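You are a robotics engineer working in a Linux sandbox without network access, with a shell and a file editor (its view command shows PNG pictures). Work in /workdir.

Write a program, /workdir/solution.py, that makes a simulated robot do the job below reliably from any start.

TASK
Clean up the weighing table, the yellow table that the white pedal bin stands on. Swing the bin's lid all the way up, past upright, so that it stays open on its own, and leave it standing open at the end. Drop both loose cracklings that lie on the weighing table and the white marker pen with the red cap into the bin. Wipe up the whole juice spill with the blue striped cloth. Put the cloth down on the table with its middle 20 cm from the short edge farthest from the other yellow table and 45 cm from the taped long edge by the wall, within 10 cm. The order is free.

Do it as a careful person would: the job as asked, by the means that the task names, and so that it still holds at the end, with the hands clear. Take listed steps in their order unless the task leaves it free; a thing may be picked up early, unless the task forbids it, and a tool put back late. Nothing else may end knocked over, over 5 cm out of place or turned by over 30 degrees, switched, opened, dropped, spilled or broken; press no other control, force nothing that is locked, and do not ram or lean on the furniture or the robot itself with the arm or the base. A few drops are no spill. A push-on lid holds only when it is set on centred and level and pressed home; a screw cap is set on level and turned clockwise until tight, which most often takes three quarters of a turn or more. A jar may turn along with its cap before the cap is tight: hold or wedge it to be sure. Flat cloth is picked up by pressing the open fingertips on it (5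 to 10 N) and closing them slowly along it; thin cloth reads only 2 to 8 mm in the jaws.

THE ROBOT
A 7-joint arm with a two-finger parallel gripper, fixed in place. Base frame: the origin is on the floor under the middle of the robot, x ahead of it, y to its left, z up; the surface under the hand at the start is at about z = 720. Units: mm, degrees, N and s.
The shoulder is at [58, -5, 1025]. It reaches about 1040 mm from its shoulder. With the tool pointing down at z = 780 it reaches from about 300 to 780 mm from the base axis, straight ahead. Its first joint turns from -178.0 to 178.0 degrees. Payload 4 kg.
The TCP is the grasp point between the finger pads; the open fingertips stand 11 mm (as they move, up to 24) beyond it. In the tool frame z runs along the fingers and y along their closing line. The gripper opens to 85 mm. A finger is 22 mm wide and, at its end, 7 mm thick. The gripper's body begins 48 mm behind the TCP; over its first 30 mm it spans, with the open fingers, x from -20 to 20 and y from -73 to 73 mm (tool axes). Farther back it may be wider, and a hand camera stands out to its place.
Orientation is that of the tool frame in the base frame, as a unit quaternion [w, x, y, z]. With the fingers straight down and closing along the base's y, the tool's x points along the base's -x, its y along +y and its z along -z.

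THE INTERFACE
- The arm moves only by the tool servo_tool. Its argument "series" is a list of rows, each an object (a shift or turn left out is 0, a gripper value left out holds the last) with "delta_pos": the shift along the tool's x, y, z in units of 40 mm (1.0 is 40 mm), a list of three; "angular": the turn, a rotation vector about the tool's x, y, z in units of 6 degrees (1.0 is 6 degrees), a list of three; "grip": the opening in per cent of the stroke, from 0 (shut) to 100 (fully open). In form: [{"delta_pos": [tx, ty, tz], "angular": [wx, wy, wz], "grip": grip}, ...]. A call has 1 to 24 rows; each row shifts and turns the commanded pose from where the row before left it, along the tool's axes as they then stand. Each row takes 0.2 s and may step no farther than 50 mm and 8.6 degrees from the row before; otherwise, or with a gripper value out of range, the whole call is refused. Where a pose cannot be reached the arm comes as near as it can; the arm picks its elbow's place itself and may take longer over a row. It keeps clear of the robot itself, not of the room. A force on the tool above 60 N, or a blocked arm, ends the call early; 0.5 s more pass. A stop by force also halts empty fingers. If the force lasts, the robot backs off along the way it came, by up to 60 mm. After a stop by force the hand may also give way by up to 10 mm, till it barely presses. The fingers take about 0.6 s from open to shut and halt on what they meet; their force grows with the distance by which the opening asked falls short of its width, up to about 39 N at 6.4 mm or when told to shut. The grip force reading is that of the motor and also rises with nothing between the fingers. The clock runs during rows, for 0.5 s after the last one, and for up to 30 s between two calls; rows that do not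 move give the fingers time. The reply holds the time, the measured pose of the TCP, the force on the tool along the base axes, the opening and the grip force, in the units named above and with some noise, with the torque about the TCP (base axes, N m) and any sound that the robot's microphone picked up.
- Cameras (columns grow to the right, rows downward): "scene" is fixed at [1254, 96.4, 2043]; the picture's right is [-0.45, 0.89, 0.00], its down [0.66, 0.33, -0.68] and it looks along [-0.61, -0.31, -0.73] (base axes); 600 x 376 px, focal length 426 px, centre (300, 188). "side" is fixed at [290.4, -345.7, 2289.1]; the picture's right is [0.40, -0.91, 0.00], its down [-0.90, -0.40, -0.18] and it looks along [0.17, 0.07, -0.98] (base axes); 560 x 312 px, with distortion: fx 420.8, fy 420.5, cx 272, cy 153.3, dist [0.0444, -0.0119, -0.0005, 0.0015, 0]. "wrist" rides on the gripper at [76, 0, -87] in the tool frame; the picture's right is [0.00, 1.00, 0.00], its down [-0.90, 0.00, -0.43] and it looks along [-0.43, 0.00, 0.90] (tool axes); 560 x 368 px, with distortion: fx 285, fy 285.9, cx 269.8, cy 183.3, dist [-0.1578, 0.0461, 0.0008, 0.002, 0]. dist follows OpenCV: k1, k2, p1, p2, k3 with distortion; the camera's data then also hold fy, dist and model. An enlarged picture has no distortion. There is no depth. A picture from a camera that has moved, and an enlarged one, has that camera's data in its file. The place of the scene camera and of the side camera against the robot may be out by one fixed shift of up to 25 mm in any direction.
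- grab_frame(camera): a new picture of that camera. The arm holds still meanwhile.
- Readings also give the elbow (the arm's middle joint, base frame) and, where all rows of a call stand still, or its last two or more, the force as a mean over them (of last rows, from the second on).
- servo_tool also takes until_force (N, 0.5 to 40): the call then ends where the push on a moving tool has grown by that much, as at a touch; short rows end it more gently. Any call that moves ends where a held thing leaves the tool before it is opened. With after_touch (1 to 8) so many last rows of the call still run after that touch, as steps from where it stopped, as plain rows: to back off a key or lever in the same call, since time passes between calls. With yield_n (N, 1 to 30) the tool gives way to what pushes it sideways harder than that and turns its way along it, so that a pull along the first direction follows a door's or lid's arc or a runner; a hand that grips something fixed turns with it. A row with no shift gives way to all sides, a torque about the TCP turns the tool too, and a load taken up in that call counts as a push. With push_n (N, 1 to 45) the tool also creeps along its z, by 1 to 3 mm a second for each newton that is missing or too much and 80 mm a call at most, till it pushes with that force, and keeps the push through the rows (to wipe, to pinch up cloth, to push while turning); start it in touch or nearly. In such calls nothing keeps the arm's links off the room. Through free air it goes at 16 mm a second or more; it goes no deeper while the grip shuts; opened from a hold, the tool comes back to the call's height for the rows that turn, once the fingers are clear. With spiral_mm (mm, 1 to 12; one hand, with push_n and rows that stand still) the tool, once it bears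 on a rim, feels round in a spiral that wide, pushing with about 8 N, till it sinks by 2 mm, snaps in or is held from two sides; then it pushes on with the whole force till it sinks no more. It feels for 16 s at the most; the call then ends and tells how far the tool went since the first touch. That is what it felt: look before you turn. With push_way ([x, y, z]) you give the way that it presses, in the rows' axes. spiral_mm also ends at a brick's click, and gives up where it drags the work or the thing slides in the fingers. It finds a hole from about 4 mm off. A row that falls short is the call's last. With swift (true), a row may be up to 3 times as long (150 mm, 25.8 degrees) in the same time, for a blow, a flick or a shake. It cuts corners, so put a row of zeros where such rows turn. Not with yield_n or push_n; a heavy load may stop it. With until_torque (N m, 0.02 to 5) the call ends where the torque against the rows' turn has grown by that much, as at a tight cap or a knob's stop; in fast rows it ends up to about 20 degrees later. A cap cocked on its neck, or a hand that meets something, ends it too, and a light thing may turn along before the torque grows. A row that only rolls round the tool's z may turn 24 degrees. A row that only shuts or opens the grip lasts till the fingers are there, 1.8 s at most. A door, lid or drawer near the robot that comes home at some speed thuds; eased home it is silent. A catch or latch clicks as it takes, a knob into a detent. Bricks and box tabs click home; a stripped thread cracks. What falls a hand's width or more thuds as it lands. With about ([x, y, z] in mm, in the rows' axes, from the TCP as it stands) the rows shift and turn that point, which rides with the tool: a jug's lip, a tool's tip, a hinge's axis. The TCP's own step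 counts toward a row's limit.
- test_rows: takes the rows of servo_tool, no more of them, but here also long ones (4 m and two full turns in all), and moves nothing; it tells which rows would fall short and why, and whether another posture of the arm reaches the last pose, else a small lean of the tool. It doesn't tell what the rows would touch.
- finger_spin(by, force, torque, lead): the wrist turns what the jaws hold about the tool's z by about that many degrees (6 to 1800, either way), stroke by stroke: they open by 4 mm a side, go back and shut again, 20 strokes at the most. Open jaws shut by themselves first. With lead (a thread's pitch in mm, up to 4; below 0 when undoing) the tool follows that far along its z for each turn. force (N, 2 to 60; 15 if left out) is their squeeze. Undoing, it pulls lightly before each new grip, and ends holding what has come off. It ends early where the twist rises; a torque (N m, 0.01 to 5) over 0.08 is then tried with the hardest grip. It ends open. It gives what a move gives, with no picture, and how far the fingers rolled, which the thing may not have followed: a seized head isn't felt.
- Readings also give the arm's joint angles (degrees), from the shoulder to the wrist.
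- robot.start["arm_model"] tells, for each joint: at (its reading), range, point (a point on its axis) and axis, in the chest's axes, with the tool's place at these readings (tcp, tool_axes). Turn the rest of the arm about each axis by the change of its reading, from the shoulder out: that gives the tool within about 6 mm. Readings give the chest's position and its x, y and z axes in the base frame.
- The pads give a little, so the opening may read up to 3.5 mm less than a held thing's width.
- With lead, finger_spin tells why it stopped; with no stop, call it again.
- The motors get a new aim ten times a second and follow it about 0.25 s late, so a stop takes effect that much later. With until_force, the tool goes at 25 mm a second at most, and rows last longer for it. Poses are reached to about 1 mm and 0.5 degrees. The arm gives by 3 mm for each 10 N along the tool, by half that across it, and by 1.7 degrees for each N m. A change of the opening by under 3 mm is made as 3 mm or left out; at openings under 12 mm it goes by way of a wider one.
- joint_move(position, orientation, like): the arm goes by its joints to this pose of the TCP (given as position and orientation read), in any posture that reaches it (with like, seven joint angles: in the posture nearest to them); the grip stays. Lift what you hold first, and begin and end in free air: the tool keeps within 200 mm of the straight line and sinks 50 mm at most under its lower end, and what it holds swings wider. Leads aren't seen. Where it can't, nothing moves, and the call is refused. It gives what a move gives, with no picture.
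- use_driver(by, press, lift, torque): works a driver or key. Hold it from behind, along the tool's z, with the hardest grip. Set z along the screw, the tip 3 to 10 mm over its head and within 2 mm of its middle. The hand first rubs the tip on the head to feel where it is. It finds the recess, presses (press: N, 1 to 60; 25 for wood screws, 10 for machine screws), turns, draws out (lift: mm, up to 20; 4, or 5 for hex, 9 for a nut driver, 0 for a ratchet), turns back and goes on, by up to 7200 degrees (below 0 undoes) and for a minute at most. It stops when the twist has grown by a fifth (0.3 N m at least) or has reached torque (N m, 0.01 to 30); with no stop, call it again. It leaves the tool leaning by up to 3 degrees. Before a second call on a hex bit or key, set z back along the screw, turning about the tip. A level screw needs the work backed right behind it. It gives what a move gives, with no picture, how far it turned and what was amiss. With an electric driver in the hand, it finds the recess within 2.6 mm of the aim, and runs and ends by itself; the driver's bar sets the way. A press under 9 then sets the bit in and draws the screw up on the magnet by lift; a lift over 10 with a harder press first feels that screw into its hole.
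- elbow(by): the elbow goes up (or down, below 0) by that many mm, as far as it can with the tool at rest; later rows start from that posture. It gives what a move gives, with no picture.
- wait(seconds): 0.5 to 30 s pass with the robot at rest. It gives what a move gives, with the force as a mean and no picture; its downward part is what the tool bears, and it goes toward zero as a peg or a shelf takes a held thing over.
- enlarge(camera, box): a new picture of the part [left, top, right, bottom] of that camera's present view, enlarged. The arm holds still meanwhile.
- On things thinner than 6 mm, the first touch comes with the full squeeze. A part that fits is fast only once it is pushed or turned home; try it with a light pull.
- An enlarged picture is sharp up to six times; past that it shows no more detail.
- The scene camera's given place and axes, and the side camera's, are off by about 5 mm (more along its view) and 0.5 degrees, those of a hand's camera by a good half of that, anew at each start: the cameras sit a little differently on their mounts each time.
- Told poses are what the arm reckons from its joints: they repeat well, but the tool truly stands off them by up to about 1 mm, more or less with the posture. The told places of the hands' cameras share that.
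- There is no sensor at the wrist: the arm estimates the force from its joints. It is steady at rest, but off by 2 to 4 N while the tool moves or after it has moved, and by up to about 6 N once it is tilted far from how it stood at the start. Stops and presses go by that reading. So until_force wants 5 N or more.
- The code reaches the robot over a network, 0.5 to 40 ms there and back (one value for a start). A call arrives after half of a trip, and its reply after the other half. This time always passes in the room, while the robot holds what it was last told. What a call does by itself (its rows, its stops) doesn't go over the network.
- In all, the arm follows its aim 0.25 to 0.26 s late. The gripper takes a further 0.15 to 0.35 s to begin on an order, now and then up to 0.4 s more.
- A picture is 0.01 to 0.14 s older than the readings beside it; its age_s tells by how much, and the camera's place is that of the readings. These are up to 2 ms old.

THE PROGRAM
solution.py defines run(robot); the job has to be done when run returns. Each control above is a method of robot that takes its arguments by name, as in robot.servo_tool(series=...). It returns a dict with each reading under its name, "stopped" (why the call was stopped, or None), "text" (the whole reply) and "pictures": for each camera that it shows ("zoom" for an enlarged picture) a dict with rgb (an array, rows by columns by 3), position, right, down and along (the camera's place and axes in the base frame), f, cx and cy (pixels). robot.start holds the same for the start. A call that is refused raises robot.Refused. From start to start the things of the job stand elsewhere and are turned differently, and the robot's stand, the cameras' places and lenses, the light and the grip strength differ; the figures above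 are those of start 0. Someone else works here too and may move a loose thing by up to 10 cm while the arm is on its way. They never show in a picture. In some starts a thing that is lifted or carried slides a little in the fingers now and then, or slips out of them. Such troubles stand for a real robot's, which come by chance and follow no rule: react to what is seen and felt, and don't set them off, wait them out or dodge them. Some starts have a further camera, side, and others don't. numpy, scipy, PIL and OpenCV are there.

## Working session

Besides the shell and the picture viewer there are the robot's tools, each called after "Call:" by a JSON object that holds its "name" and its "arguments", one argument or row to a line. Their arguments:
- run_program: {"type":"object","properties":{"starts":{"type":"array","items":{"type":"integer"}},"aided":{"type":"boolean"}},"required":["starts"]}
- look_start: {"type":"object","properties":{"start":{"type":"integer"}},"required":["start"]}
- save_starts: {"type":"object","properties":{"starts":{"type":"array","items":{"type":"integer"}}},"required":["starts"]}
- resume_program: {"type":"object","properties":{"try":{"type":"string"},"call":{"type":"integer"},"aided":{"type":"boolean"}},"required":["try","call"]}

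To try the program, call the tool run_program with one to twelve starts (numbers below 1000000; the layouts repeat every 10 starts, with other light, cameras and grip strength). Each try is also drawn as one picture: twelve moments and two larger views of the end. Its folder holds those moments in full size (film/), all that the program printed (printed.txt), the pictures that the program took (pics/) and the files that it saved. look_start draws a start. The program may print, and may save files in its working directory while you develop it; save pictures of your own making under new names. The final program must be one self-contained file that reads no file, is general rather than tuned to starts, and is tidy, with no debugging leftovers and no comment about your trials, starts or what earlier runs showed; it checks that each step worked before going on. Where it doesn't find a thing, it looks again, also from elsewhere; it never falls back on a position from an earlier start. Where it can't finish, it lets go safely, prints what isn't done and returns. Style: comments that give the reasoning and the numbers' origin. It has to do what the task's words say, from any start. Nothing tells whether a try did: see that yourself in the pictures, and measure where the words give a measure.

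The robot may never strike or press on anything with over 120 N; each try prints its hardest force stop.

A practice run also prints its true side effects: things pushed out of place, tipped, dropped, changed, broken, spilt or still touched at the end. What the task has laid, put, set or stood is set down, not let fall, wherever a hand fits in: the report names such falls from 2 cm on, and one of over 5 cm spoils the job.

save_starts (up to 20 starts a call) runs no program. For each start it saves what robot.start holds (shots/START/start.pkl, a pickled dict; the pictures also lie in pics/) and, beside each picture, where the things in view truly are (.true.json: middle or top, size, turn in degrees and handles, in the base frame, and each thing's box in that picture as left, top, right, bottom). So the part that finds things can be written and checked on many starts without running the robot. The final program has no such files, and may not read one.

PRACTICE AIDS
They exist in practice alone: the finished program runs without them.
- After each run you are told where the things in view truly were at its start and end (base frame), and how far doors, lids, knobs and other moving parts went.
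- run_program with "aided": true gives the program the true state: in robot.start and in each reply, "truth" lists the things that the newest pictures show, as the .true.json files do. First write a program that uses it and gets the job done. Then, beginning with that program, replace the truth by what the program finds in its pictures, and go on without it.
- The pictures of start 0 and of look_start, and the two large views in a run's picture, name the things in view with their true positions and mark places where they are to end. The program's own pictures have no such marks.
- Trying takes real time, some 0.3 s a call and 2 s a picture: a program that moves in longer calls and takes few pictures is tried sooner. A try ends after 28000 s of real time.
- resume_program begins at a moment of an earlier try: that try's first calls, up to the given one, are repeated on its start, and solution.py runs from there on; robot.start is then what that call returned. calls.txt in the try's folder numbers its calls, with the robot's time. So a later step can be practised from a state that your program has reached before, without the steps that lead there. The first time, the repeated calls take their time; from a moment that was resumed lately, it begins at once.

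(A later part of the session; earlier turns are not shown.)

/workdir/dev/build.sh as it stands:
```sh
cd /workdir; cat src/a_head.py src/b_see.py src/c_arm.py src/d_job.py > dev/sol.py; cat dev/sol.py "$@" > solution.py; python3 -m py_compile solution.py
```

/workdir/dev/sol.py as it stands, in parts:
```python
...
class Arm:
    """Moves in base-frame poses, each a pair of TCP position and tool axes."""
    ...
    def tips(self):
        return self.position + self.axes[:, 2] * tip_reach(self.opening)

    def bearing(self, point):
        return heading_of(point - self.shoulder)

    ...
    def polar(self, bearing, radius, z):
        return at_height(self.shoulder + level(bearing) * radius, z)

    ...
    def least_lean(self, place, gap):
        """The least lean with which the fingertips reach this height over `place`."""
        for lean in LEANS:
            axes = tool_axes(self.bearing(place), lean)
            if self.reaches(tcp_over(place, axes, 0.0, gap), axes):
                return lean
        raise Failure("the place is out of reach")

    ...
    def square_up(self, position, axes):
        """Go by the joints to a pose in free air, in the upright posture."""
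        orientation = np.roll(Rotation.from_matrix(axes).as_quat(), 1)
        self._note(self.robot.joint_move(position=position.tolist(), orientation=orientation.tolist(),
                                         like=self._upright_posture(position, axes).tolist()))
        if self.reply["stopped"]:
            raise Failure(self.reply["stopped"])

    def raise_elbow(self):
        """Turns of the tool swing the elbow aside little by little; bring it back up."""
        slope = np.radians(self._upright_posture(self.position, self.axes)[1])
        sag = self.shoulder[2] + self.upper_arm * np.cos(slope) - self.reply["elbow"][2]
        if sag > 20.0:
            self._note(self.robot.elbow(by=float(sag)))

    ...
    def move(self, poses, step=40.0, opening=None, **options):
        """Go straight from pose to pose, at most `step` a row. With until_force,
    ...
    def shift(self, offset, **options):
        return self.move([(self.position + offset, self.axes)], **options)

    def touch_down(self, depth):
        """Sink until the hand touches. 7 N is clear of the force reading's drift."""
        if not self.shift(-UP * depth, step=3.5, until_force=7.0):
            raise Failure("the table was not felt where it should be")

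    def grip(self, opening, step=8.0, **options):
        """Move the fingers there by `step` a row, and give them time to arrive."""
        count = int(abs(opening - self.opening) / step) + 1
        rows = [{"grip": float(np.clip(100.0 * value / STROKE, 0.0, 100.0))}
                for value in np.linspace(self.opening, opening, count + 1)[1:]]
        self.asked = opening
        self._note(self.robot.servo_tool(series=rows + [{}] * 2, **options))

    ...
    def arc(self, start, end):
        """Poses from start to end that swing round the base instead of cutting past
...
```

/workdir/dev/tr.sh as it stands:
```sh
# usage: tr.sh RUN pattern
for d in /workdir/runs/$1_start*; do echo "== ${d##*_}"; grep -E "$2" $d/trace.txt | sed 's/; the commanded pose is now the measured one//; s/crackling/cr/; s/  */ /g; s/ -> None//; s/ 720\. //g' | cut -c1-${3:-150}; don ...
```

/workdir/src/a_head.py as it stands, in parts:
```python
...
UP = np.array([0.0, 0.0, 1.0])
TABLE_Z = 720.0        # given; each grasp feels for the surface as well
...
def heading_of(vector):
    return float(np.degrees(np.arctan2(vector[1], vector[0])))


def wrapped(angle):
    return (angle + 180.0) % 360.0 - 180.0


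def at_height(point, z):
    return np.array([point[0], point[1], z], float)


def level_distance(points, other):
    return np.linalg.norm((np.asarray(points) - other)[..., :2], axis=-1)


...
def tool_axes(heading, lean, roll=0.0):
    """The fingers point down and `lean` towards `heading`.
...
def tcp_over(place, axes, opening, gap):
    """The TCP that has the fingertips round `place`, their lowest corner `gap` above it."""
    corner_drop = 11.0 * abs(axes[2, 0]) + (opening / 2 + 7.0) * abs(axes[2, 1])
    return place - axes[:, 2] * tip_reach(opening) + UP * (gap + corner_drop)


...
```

```bash
cd /workdir; sh dev/tr.sh 013 "squeeze|carry.*EXC|pick.*EXC" | sed 's/q \[[^]]*\]//; s/squeeze() -> //'
```

```text
== start32
 78.5 True | tips [302.3 129.8 720.9] w 26.8  F 8
 81.3 True | tips [301.4 129.1 765. ] w 25.2  F 11
 82.9 carry_to_bin(cr) -> EXC stopped in row 6: the held thing left the tool | tips [407. 87.5 766.3] w 18.8  F 0
 99.5 True | tips [369.6 119.5 720.2] w 25.2  F 11
 100.8 True | tips [369.5 119.2 765.1] w 25.2  F 11
 105.0 True | tips [ 594.6 -210.2 768.1] w 25.2  F 11
 109.1 True | tips [ 596. -206.8 1151.8] w 25.2  F 11
 112.0 True | tips [ 550.3 -471.3 1155.3] w 25.2  F 11
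 136.8 False | tips [385.1 171.2 720.2] w 5.6  F 0
 139.9 pick(marker,S([387. 169.4],0.85),View) -> EXC the fingers did not close on it | tips [385.1 171.2 722.2] w 40.0  F 
 155.2 True | tips [ 387.6 -108.9 720.3] w 26.0  F 19
 156.2 pick(cr,S([ 387.7 -109.2],0.22),View) -> EXC stopped in row 4: the held thing left the tool | tips [ 386.5 -108.8 757.7] w 28.8 q [-18 32 0 125
 177.1 True | tips [389.5 76.6 719.9] w 16.4  F 13
 178.5 True | tips [389.1 76.8 764.3] w 16.4  F 13
 182.0 True | tips [ 595. -209.3 769.5] w 16.4  F 14
 186.1 True | tips [ 595.3 -207.9 1151.1] w 16.4  F 13
 189.0 True | tips [ 550.2 -470.5 1155.8] w 16.4  F 13
 212.3 True | tips [ 387.3 -109.7 720.5] w 25.6  F 11
 213.7 True | tips [ 387.6 -110.3 765. ] w 25.6  F 11
 216.7 True | tips [ 595.7 -209.7 770. ] w 25.6  F 12
 221.0 True | tips [ 596.5 -208.8 1152. ] w 25.6  F 12
 223.3 carry_to_bin(cr) -> EXC stopped in row 10: the held thing left the tool | tips [ 573.8 -404.3 1153.7] w 19.2  F 0
== start33
 74.3 True | tips [ 147.8 -228.8 721.8] w 29.6  F 10
 75.6 True | tips [ 147.6 -228.5 766.9] w 29.6  F 9
 78.5 True | tips [ 225.6 -516.9 770.8] w 29.6  F 9
 82.7 True | tips [ 224.6 -515.5 1150.1] w 29.6  F 9
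 85.6 True | tips [ 23. -688. 1155.9] w 29.6  F 10
 111.2 True | tips [344. -52.1 720.6] w 25.3  F 14
 112.5 True | tips [344.3 -52.3 765.1] w 24.8  F 12
 117.4 True | tips [ 226.2 -516.5 770.9] w 24.8  F 13
 121.6 True | tips [ 224.4 -517.6 1150.8] w 24.8  F 12
 124.6 True | tips [ 21.1 -686.3 1154.7] w 24.8  F 13
 146.5 True | tips [ 358.1 -119.8 720.6] w 16.3  F 9
 147.9 True | tips [ 358.8 -120.4 765.2] w 16.3  F 9
 152.2 True | tips [ 225.4 -516.2 770.4] w 16.3  F 9
 156.3 True | tips [ 224.8 -517.4 1150.3] w 16.3  F 10
 159.4 True | tips [ 21.1 -686.5 1156.2] w 16.3  F 9
== start35
 76.8 True | tips [ 274. -208.1 720.9] w 29.2  F 16
 78.1 True | tips [ 274.3 -207.8 765.6] w 29.2  F 16
 88.9 True | tips [ 589.1 -220.8 768.9] w 29.2  F 15
 93.0 True | tips [ 588.8 -220.3 1152.2] w 29.2  F 15
 95.9 True | tips [ 499.7 -471. 1153.4] w 29.2  F 16
 116.9 True | tips [301.7 75. 722.4] w 26.5  F 17
 118.0 pick(cr,S([301.2 75.3],0.22),View) -> EXC stopped in row 3: the held thing left the tool | tips [301.7 75.2 752.6] w 20.8 q [ 7 30 -13 138 21 1
 132.7 True | tips [335.7 169.3 720.3] w 16.5  F 17
 134.0 True | tips [336.5 168.9 765.5] w 16.5  F 17
 138.7 True | tips [ 590.3 -221. 768.5] w 16.5  F 17
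 142.8 True | tips [ 590.9 -220.4 1151.5] w 16.5  F 17
 145.7 True | tips [ 497.7 -470.5 1152.6] w 16.5  F 17
 167.4 True | tips [301.2 70. 721.6] w 28.4  F 9
 168.7 True | tips [301.1 70.2 766.3] w 28.4  F 8
 172.8 True | tips [ 590.4 -220.3 768.6] w 28.4  F 9
 176.9 True | tips [ 589.3 -220.4 1152.2] w 28.4  F 9
 179.8 True | tips [ 499.6 -471. 1153.8] w 28.4  F 9
== start36
 78.0 True | tips [ 313.2 -229.1 721. ] w 24.7  F 16
 79.3 True | tips [ 313.1 -229.7 765.8] w 24.7  F 16
 82.6 True | tips [ 222.7 -516.3 768.6] w 24.7  F 16
 86.7 True | tips [ 222.2 -514.8 1149.5] w 24.7  F 16
 89.8 True | tips [ 19.1 -686.4 1156.6] w 23.1  F 13
 111.0 True | tips [ 139.7 -212.1 722.5] w 26.5  F 12
 112.3 True | tips [ 140.1 -212.2 767.7] w 26.5  F 12
 115.8 True | tips [ 221.6 -516.1 769.2] w 26.5  F 12
 119.9 True | tips [ 223.1 -514.8 1151. ] w 26.5  F 12
 122.8 True | tips [ 20.8 -688.1 1156.4] w 26.5  F 12
 144.3 True | tips [ 356.9 -118.7 720.6] w 16.4  F 14
 145.6 True | tips [ 357. -118.6 765.9] w 16.4  F 14
 149.9 True | tips [ 222.4 -516.2 769.3] w 16.4  F 14
 154.0 True | tips [ 222.4 -514.3 1151.5] w 16.4  F 14
 156.9 True | tips [ 19.8 -686.7 1156.2] w 16.4  F 14
== start37
 75.0 True | tips [ 275. -283.5 720.8] w 30.0  F 12
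 76.4 True | tips [ 274.3 -283.3 766.3] w 30.0  F 11
 87.2 True | tips [ 594.5 -220.4 769.4] w 30.0  F 11
 91.3 True | tips [ 592.2 -222.2 1152.1] w 30.0  F 12
 94.5 True | tips [ 503. -471.1 1153.7] w 30.0  F 12
 118.4 True | tips [350.3 229.8 720.5] w 25.2  F 16
 119.8 True | tips [349.4 229.7 765. ] w 25.2  F 16
 121.2 carry_to_bin(cr) -> EXC stopped in row 5: the held thing left the tool | tips [438.2 171.6 766.3] w 18.8  F 0
 136.8 True | tips [337.1 168.6 720.6] w 16.5  F 10
 138.1 True | tips [336.6 168.6 765.4] w 16.5  F 11
 142.8 True | tips [ 596. -219.5 768.1] w 16.5  F 11
 147.0 True | tips [ 592.6 -221.9 1151.8] w 16.5  F 11
 149.9 True | tips [ 503.8 -470.8 1153.1] w 16.5  F 11
 161.8 pick(cr,S([394.9 189.6],0.33),View) -> EXC it is no longer where it was seen | tips [395.2 188.8 813.7] w 85.1  F 0
 165.4 pick(cr,S([396.5 188.2],0.24),View) -> EXC it is no longer where it was seen | tips [396.3 188.1 813.8] w 85.1  F 0
 169.0 pick(cr,S([395.9 188.3],0.24),View) -> EXC it is no longer where it was seen | tips [395.6 188.6 813.3] w 85.1  F 0
 172.6 pick(cr,S([396. 188.1],0.24),View) -> EXC it is no longer where it was seen | tips [396.6 187.5 814.4] w 85.1  F 0
 176.4 pick(cr,S([396.1 188.3],0.24),View) -> EXC it is no longer where it was seen | tips [396. 188. 813.8] w 85.1  F 0
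 210.8 pick(cr,S([396.1 188.1],0.22),View) -> EXC it is no longer where it was seen | tips [396.1 187.4 813.5] w 85.1  F 0
 214.5 pick(cr,S([396.1 188.4],0.25),View) -> EXC it is no longer where it was seen | tips [396.5 188.9 813.4] w 85.1  F 0
 218.1 pick(cr,S([396.2 188.5],0.25),View) -> EXC it is no longer where it was seen | tips [395.6 188.3 812.4] w 85.1  F 0
 221.7 pick(cr,S([396.1 188.3],0.25),View) -> EXC it is no longer where it was seen | tips [396.3 188.6 813.7] w 85.1  F 0
 229.7 pick(cr,S([395.7 187.9],0.24),View) -> EXC it is no longer where it was seen | tips [395.4 187.9 813.8] w 85.1  F 0
 233.3 pick(cr,S([395.9 188.7],0.24),View) -> EXC it is no longer where it was seen | tips [396.1 188. 814.5] w 85.1  F 0
== start39
 74.3 True | tips [ 285.6 -115.9 720.9] w 25.2  F 34
 75.2 pick(cr,S([ 285.6 -116.8],0.31),View) -> EXC stopped in row 3: the held thing left the tool | tips [ 285.5 -115.5 752.9] w 26.0 q [-27 29 0 138 
 89.5 True | tips [ 286.5 -115.1 721.8] w 24.7  F 9
 90.8 True | tips [ 286. -114.9 766.1] w 24.7  F 10
 93.8 True | tips [ 548.6 -211.2 769.6] w 24.7  F 9
 97.9 True | tips [ 548.6 -211.2 1149.7] w 24.7  F 9
 100.8 True | tips [ 503.9 -472.9 1154. ] w 24.7  F 9
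 126.0 False | tips [337.7 168.7 720.3] w 6.8  F 0
 128.9 pick(marker,S([337.5 168. ],0.92),View) -> EXC the fingers did not close on it | tips [337.7 168.7 722.3] w 40.0  F 
 143.7 True | tips [ 273.6 -189.2 720.8] w 25.2  F 35
 144.6 pick(cr,S([ 274.2 -189.1],0.29),View) -> EXC stopped in row 3: the held thing left the tool | tips [ 274.1 -189.5 749.4] w 26.0 q [-39 30 3 137
 161.0 True | tips [312. 69.5 720.8] w 16.9  F 21
 162.3 True | tips [311.9 69.6 766.6] w 16.9  F 21
 166.1 True | tips [ 547.9 -212.3 767.2] w 16.4  F 21
 170.2 True | tips [ 547.1 -209.1 1150.3] w 16.4  F 21
 173.1 True | tips [ 503.4 -473. 1154.5] w 16.4  F 21
 193.6 True | tips [ 270.9 -191.2 720.2] w 25.2  F 13
 194.9 True | tips [ 270.6 -190.9 765.3] w 25.2  F 12
 197.8 True | tips [ 548.2 -212. 768.1] w 25.2  F 12
 201.9 True | tips [ 547.6 -210.5 1150.1] w 25.2  F 13
 205.1 True | tips [ 501.5 -473.5 1155.2] w 25.2  F 12
```

```bash
cd /workdir && cat > dev/exp2.py <<'EOF'

np.set_printoptions(precision=1, suppress=True, linewidth=200)
def run(robot):
    arm=Arm(robot); log=open('trace.txt','w')
    rng=np.random.default_rng(int(abs(robot.start['pictures']['scene']['position'][0])*10))
    def P(*a): print(*a,file=log,flush=True)
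    arm.square_up(arm.polar(-5,400,1250),tool_axes(-5,10))
    def cracks(o): return [t for t in o['truth'] if 'crackling' in t['name']]
    places=[at_height(t['centre'],TABLE_Z) for t in cracks(robot.grab_frame(camera='wrist'))]
    for n in range(14):
        k=n%len(places); place=places[k]; b=arm.bearing(place)
        ax=tool_axes(b,arm.least_lean(place,0),rng.uniform(-50,50))
        try:
            if n==0: arm.square_up(tcp_over(place,ax,50,120),ax)
            arm.raise_elbow(); arm.move(arm.arc((arm.position,arm.axes),(tcp_over(place,ax,50,60),ax)),opening=50)
            t=min(cracks(robot.grab_frame(camera='wrist')),key=lambda t:level_distance(t['centre'],place))
            place=places[k]=at_height(t['centre'],TABLE_Z)
            aim=place+np.r_[rng.normal(0,1.5,2),0]
            arm.move([(tcp_over(aim,ax,50,21),ax)],step=15); arm.touch_down(31)
            arm.shift(UP*3.2); arm.grip(32); s=''
            want=(2.5,4.5)[(n//2)%2]
            while arm.opening-arm.asked<want and arm.opening>7:
                arm.grip(arm.asked-3.1); s+=' %.1f/%.1f/%.0f'%(arm.asked,arm.opening,arm.reply['grasp_force'])
            s+=' z%.1f |'%arm.tips[2]
            try:
                for d in ([0,0,25],[30,0,0],[-30,0,0],[30,0,0],[-30,0,0]):
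                    arm.shift(np.array(d,float),step=12 if d[2] else 2.2)
                    s+=' %.1f/%.0f'%(arm.opening,arm.reply['grasp_force'])
                t2=min(cracks(robot.grab_frame(camera='wrist')),key=lambda t:level_distance(t['centre'],place))
                s+=' tilt %s dyaw %.0f dz %.0f'%(t2.get('tilt'),wrapped(t2['yaw']-t['yaw']),t2['centre'][2]-arm.tips[2])
                arm.shift(-UP*22,step=8)
            except Failure as e: s+=' SLIP %s w %.1f'%(str(e)[:18],arm.opening)
            P(n,t['size'],'rel %.0f'%((t['yaw']-heading_of(ax[:,0]))%180),'want',want,s)
            arm.grip(45,step=20); arm.shift(UP*40)
        except (Failure,ValueError) as e:
            P(n,'fail',e); arm.shift(UP*40)
EOF
sh dev/build.sh dev/exp2.py
```

```text
(no output)
```

Call:
{"name": "run_program", "arguments": {
  "starts": [30,31,35,39,20,21,25,29],
  "aided": true
}}

```text
start 30: the program ran to its end; ended at 405 s after 247 calls; force stops 0; side effects: bin lid was not taken as far as it goes; picture: runs/014_start30/film.png
truly, at the start (base frame, mm): pedal bin lid middle [599.0, -469.0, 1083.0], turned to -0.0 degrees (shut 0.0, open 94.0); pork crackling middle [391.0, 116.0, 727.0], turned -168.0 degrees; pedal bin middle [600.0, -470.0, 892.0], turned -135.0 degrees; pork crackling middle [374.0, 5.0, 726.0], turned -81.0 degrees; marker pen middle [440.0, 170.0, 729.0], turned -180.0 degrees; dish cloth middle [699.0, -49.0, 721.0], its own corners [[875.0, -185.0, 721.0], [835.0, 116.0, 721.0], [533.0, 81.0, 721.0], [573.0, -219.0, 721.0]], 100% lying open; weighing table top [730.0, -300.0, 720.0], turned 90.0 degrees
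truly, at the end (base frame, mm): pedal bin lid middle [599.0, -469.0, 1083.0], turned to -0.0 degrees (shut 0.0, open 94.0); pork crackling middle [395.0, 105.0, 727.0], turned -149.0 degrees; pedal bin middle [600.0, -470.0, 892.0], turned -135.0 degrees; pork crackling middle [371.0, 12.0, 726.0], turned -92.0 degrees; marker pen middle [440.0, 170.0, 729.0], turned -180.0 degrees; dish cloth middle [699.0, -49.0, 721.0], its own corners [[875.0, -185.0, 721.0], [835.0, 116.0, 721.0], [533.0, 81.0, 721.0], [573.0, -219.0, 721.0]], 100% lying open; weighing table top [730.0, -300.0, 720.0], turned 90.0 degrees; flat pouch middle [481.0, -235.0, 722.0]; pedal middle [494.0, -364.0, 759.0], turned to -0.0 degrees (shut 0.0, open 6.0)
truly, parts that move: pedal bin lid turns from 0 (shut) to 94 (open) degrees: -0 at the start, -0 to -0 on the way, -0 at the end; pedal turns from 0 (shut) to 6 (open) degrees: -0 at the start, -0 to -0 on the way, -0 at the end

start 31: the program ran to its end; ended at 443 s after 259 calls; force stops 0; side effects: bin lid was not taken as far as it goes; picture: runs/014_start31/film.png
truly, at the start (base frame, mm): pedal bin lid middle [549.0, -519.0, 1083.0], turned to -0.0 degrees (shut 0.0, open 94.0); pork crackling middle [335.0, 42.0, 727.0], turned 73.0 degrees; pedal bin middle [550.0, -520.0, 892.0], turned -135.0 degrees; pork crackling middle [335.0, -190.0, 726.0], turned -45.0 degrees; marker pen middle [390.0, 120.0, 729.0], turned -180.0 degrees; dish cloth middle [649.0, -99.0, 721.0], its own corners [[825.0, -235.0, 721.0], [785.0, 66.0, 721.0], [483.0, 31.0, 721.0], [523.0, -269.0, 721.0]], 100% lying open; weighing table top [680.0, -350.0, 720.0], turned 90.0 degrees
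truly, at the end (base frame, mm): pedal bin lid middle [549.0, -519.0, 1083.0], turned to -0.0 degrees (shut 0.0, open 94.0); pork crackling middle [331.0, 55.0, 727.0], turned 71.0 degrees; pedal bin middle [550.0, -520.0, 892.0], turned -135.0 degrees; pork crackling middle [331.0, -203.0, 726.0], turned -55.0 degrees; marker pen middle [390.0, 120.0, 729.0], turned -180.0 degrees; dish cloth middle [649.0, -99.0, 721.0], its own corners [[825.0, -235.0, 721.0], [785.0, 66.0, 721.0], [483.0, 31.0, 721.0], [523.0, -269.0, 721.0]], 100% lying open; weighing table top [680.0, -350.0, 720.0], turned 90.0 degrees; flat pouch middle [431.0, -286.0, 722.0]; pedal middle [444.0, -414.0, 759.0], turned to -0.0 degrees (shut 0.0, open 6.0); filled pouch middle [38.0, -522.0, 730.0], turned 46.0 degrees; filled pouch middle [88.0, -567.0, 730.0], turned 47.0 degrees; filled pouch middle [-13.0, -475.0, 730.0], turned 45.0 degrees
truly, parts that move: pedal bin lid turns from 0 (shut) to 94 (open) degrees: -0 at the start, -0 to -0 on the way, -0 at the end; pedal turns from 0 (shut) to 6 (open) degrees: -0 at the start, -0 to -0 on the way, -0 at the end

start 35: the program ran to its end; ended at 441 s after 257 calls; force stops 0; side effects: bin lid was not taken as far as it goes; picture: runs/014_start35/film.png
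truly, at the start (base frame, mm): pedal bin lid middle [499.0, -469.0, 1083.0], turned to -0.0 degrees (shut 0.0, open 94.0); pork crackling middle [304.0, 79.0, 727.0], turned 3.0 degrees; pedal bin middle [500.0, -470.0, 892.0], turned -135.0 degrees; pork crackling middle [276.0, -207.0, 726.0], turned -88.0 degrees; marker pen middle [340.0, 170.0, 729.0], turned -180.0 degrees; dish cloth middle [599.0, -49.0, 721.0], its own corners [[775.0, -185.0, 721.0], [735.0, 116.0, 721.0], [433.0, 81.0, 721.0], [473.0, -219.0, 721.0]], 100% lying open; weighing table top [630.0, -300.0, 720.0], turned 90.0 degrees
truly, at the end (base frame, mm): pedal bin lid middle [499.0, -469.0, 1083.0], turned to -0.0 degrees (shut 0.0, open 94.0); pork crackling middle [309.0, 65.0, 727.0], turned 27.0 degrees; pedal bin middle [500.0, -470.0, 892.0], turned -135.0 degrees; pork crackling middle [280.0, -204.0, 726.0], turned -108.0 degrees; marker pen middle [340.0, 170.0, 729.0], turned -180.0 degrees; dish cloth middle [599.0, -49.0, 721.0], its own corners [[775.0, -185.0, 721.0], [735.0, 116.0, 721.0], [433.0, 81.0, 721.0], [473.0, -219.0, 721.0]], 100% lying open; weighing table top [630.0, -300.0, 720.0], turned 90.0 degrees; flat pouch middle [381.0, -235.0, 722.0]; pedal middle [394.0, -364.0, 759.0], turned to -0.0 degrees (shut 0.0, open 6.0); filled pouch middle [-12.0, -472.0, 730.0], turned 46.0 degrees; filled pouch middle [38.0, -517.0, 730.0], turned 47.0 degrees; filled pouch middle [-63.0, -425.0, 730.0], turned 45.0 degrees; filled pouch middle [87.0, -566.0, 730.0], turned 48.0 degrees; filled pouch middle [54.0, -568.0, 601.0], turned 137.0 degrees
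truly, parts that move: pedal bin lid turns from 0 (shut) to 94 (open) degrees: -0 at the start, -0 to -0 on the way, -0 at the end; pedal turns from 0 (shut) to 6 (open) degrees: -0 at the start, -0 to -0 on the way, -0 at the end

start 39: the program ran to its end; ended at 453 s after 268 calls; force stops 0; side effects: crackling broken; bin lid was not taken as far as it goes; picture: runs/014_start39/film.png
truly, at the start (base frame, mm): pedal bin lid middle [499.0, -469.0, 1083.0], turned to -0.0 degrees (shut 0.0, open 94.0); pork crackling middle [285.0, -117.0, 727.0], turned 162.0 degrees; pedal bin middle [500.0, -470.0, 892.0], turned -135.0 degrees; pork crackling middle [275.0, -186.0, 726.0], turned 142.0 degrees; marker pen middle [340.0, 170.0, 729.0], turned -180.0 degrees; dish cloth middle [599.0, -49.0, 721.0], its own corners [[775.0, -185.0, 721.0], [735.0, 116.0, 721.0], [433.0, 81.0, 721.0], [473.0, -219.0, 721.0]], 100% lying open; weighing table top [630.0, -300.0, 720.0], turned 90.0 degrees
truly, at the end (base frame, mm): pedal bin lid middle [499.0, -469.0, 1083.0], turned to -0.0 degrees (shut 0.0, open 94.0); pork crackling middle [286.0, -121.0, 727.0], turned 169.0 degrees; pedal bin middle [500.0, -470.0, 892.0], turned -135.0 degrees; pork crackling middle [291.0, -160.0, 725.0], turned 122.0 degrees; marker pen middle [340.0, 170.0, 729.0], turned -180.0 degrees; dish cloth middle [599.0, -49.0, 721.0], its own corners [[775.0, -185.0, 721.0], [735.0, 116.0, 721.0], [433.0, 81.0, 721.0], [473.0, -219.0, 721.0]], 100% lying open; weighing table top [630.0, -300.0, 720.0], turned 90.0 degrees; flat pouch middle [381.0, -235.0, 722.0]; pedal middle [394.0, -364.0, 759.0], turned to -0.0 degrees (shut 0.0, open 6.0);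 filled pouch middle [-12.0, -472.0, 730.0], turned 46.0 degrees; filled pouch middle [38.0, -517.0, 730.0], turned 47.0 degrees
truly, parts that move: pedal bin lid turns from 0 (shut) to 94 (open) degrees: -0 at the start, -0 to -0 on the way, -0 at the end; pedal turns from 0 (shut) to 6 (open) degrees: -0 at the start, -0 to -0 on the way, -0 at the end

start 20: the program ran to its end; ended at 421 s after 253 calls; force stops 0; side effects: bin lid was not taken as far as it goes; picture: runs/014_start20/film.png
truly, at the start (base frame, mm): pedal bin lid middle [599.0, -469.0, 1083.0], turned to -0.0 degrees (shut 0.0, open 94.0); pork crackling middle [391.0, 116.0, 727.0], turned -168.0 degrees; pedal bin middle [600.0, -470.0, 892.0], turned -135.0 degrees; pork crackling middle [374.0, 5.0, 726.0], turned -81.0 degrees; marker pen middle [440.0, 170.0, 729.0], turned -180.0 degrees; dish cloth middle [699.0, -49.0, 721.0], its own corners [[875.0, -185.0, 721.0], [835.0, 116.0, 721.0], [533.0, 81.0, 721.0], [573.0, -219.0, 721.0]], 100% lying open; weighing table top [730.0, -300.0, 720.0], turned 90.0 degrees
truly, at the end (base frame, mm): pedal bin lid middle [599.0, -469.0, 1083.0], turned to -0.0 degrees (shut 0.0, open 94.0); pork crackling middle [394.0, 122.0, 727.0], turned -154.0 degrees; pedal bin middle [600.0, -470.0, 892.0], turned -135.0 degrees; pork crackling middle [361.0, 5.0, 726.0], turned -86.0 degrees; marker pen middle [440.0, 170.0, 729.0], turned -180.0 degrees; dish cloth middle [699.0, -49.0, 721.0], its own corners [[875.0, -185.0, 721.0], [835.0, 116.0, 721.0], [533.0, 81.0, 721.0], [573.0, -219.0, 721.0]], 100% lying open; weighing table top [730.0, -300.0, 720.0], turned 90.0 degrees; flat pouch middle [481.0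, -235.0, 722.0]; pedal middle [494.0, -364.0, 759.0], turned to -0.0 degrees (shut 0.0, open 6.0)
truly, parts that move: pedal bin lid turns from 0 (shut) to 94 (open) degrees: -0 at the start, -0 to -0 on the way, -0 at the end; pedal turns from 0 (shut) to 6 (open) degrees: -0 at the start, -0 to -0 on the way, -0 at the end

start 21: the program ran to its end; ended at 419 s after 247 calls; force stops 0; side effects: bin lid was not taken as far as it goes; picture: runs/014_start21/film.png
truly, at the start (base frame, mm): pedal bin lid middle [549.0, -519.0, 1083.0], turned to -0.0 degrees (shut 0.0, open 94.0); pork crackling middle [335.0, 42.0, 727.0], turned 73.0 degrees; pedal bin middle [550.0, -520.0, 892.0], turned -135.0 degrees; pork crackling middle [335.0, -190.0, 726.0], turned -45.0 degrees; marker pen middle [390.0, 120.0, 729.0], turned -180.0 degrees; dish cloth middle [649.0, -99.0, 721.0], its own corners [[825.0, -235.0, 721.0], [785.0, 66.0, 721.0], [483.0, 31.0, 721.0], [523.0, -269.0, 721.0]], 100% lying open; weighing table top [680.0, -350.0, 720.0], turned 90.0 degrees
truly, at the end (base frame, mm): pedal bin lid middle [549.0, -519.0, 1083.0], turned to -0.0 degrees (shut 0.0, open 94.0); pork crackling middle [328.0, 50.0, 727.0], turned 68.0 degrees; pedal bin middle [550.0, -520.0, 892.0], turned -135.0 degrees; pork crackling middle [349.0, -187.0, 726.0], turned -16.0 degrees; marker pen middle [390.0, 120.0, 729.0], turned -180.0 degrees; dish cloth middle [649.0, -99.0, 721.0], its own corners [[825.0, -235.0, 721.0], [785.0, 66.0, 721.0], [483.0, 31.0, 721.0], [523.0, -269.0, 721.0]], 100% lying open; weighing table top [680.0, -350.0, 720.0], turned 90.0 degrees; flat pouch middle [431.0, -285.0, 722.0]; pedal middle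 [444.0, -414.0, 759.0], turned to -0.0 degrees (shut 0.0, open 6.0)
truly, parts that move: pedal bin lid turns from 0 (shut) to 94 (open) degrees: -0 at the start, -0 to -0 on the way, -0 at the end; pedal turns from 0 (shut) to 6 (open) degrees: -0 at the start, -0 to -0 on the way, -0 at the end

start 25: the program ran to its end; ended at 440 s after 256 calls; force stops 0; side effects: bin lid was not taken as far as it goes; picture: runs/014_start25/film.png
truly, at the start (base frame, mm): pedal bin lid middle [499.0, -469.0, 1083.0], turned to -0.0 degrees (shut 0.0, open 94.0); pork crackling middle [304.0, 79.0, 727.0], turned 3.0 degrees; pedal bin middle [500.0, -470.0, 892.0], turned -135.0 degrees; pork crackling middle [276.0, -207.0, 726.0], turned -88.0 degrees; marker pen middle [340.0, 170.0, 729.0], turned -180.0 degrees; dish cloth middle [599.0, -49.0, 721.0], its own corners [[775.0, -185.0, 721.0], [735.0, 116.0, 721.0], [433.0, 81.0, 721.0], [473.0, -219.0, 721.0]], 100% lying open; weighing table top [630.0, -300.0, 720.0], turned 90.0 degrees
truly, at the end (base frame, mm): pedal bin lid middle [499.0, -469.0, 1083.0], turned to -0.0 degrees (shut 0.0, open 94.0); pork crackling middle [305.0, 80.0, 727.0], turned 17.0 degrees; pedal bin middle [500.0, -470.0, 892.0], turned -135.0 degrees; pork crackling middle [275.0, -201.0, 726.0], turned -82.0 degrees; marker pen middle [340.0, 170.0, 729.0], turned -180.0 degrees; dish cloth middle [599.0, -49.0, 721.0], its own corners [[775.0, -185.0, 721.0], [735.0, 116.0, 721.0], [433.0, 81.0, 721.0], [473.0, -219.0, 721.0]], 100% lying open; weighing table top [630.0, -300.0, 720.0], turned 90.0 degrees; flat pouch middle [381.0, -235.0, 722.0]; pedal middle [394.0, -364.0, 759.0], turned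 to -0.0 degrees (shut 0.0, open 6.0); filled pouch middle [-12.0, -472.0, 730.0], turned 46.0 degrees; filled pouch middle [38.0, -517.0, 730.0], turned 47.0 degrees; filled pouch middle [-63.0, -425.0, 730.0], turned 45.0 degrees; filled pouch middle [87.0, -566.0, 730.0], turned 48.0 degrees; filled pouch middle [-44.0, -476.0, 601.0], turned 138.0 degrees; filled pouch middle [54.0, -568.0, 601.0], turned 137.0 degrees
truly, parts that move: pedal bin lid turns from 0 (shut) to 94 (open) degrees: -0 at the start, -0 to -0 on the way, -0 at the end; pedal turns from 0 (shut) to 6 (open) degrees: -0 at the start, -0 to -0 on the way, -0 at the end

start 29: the program ran to its end; ended at 430 s after 265 calls; force stops 0; side effects: bin lid was not taken as far as it goes; picture: runs/014_start29/film.png
truly, at the start (base frame, mm): pedal bin lid middle [499.0, -469.0, 1083.0], turned to -0.0 degrees (shut 0.0, open 94.0); pork crackling middle [285.0, -117.0, 727.0], turned 162.0 degrees; pedal bin middle [500.0, -470.0, 892.0], turned -135.0 degrees; pork crackling middle [275.0, -186.0, 726.0], turned 142.0 degrees; marker pen middle [340.0, 170.0, 729.0], turned -180.0 degrees; dish cloth middle [599.0, -49.0, 721.0], its own corners [[775.0, -185.0, 721.0], [735.0, 116.0, 721.0], [433.0, 81.0, 721.0], [473.0, -219.0, 721.0]], 100% lying open; weighing table top [630.0, -300.0, 720.0], turned 90.0 degrees
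truly, at the end (base frame, mm): pedal bin lid middle [499.0, -469.0, 1083.0], turned to -0.0 degrees (shut 0.0, open 94.0); pork crackling middle [278.0, -128.0, 727.0], turned 169.0 degrees; pedal bin middle [500.0, -470.0, 892.0], turned -135.0 degrees; pork crackling middle [279.0, -174.0, 726.0], turned 149.0 degrees; marker pen middle [340.0, 170.0, 729.0], turned -180.0 degrees; dish cloth middle [599.0, -49.0, 721.0], its own corners [[775.0, -185.0, 721.0], [735.0, 116.0, 721.0], [433.0, 81.0, 721.0], [473.0, -219.0, 721.0]], 100% lying open; weighing table top [630.0, -300.0, 720.0], turned 90.0 degrees; flat pouch middle [381.0, -235.0, 722.0]; pedal middle [394.0, -364.0, 759.0], turned to -0.0 degrees (shut 0.0, open 6.0); filled pouch middle [-12.0, -472.0, 730.0], turned 46.0 degrees; filled pouch middle [38.0, -517.0, 730.0], turned 47.0 degrees; filled pouch middle [-63.0, -425.0, 730.0], turned 45.0 degrees; filled pouch middle [87.0, -566.0, 730.0], turned 48.0 degrees
truly, parts that move: pedal bin lid turns from 0 (shut) to 94 (open) degrees: -0 at the start, -0 to -0 on the way, -0 at the end; pedal turns from 0 (shut) to 6 (open) degrees: -0 at the start, -0 to -0 on the way, -0 at the end
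```

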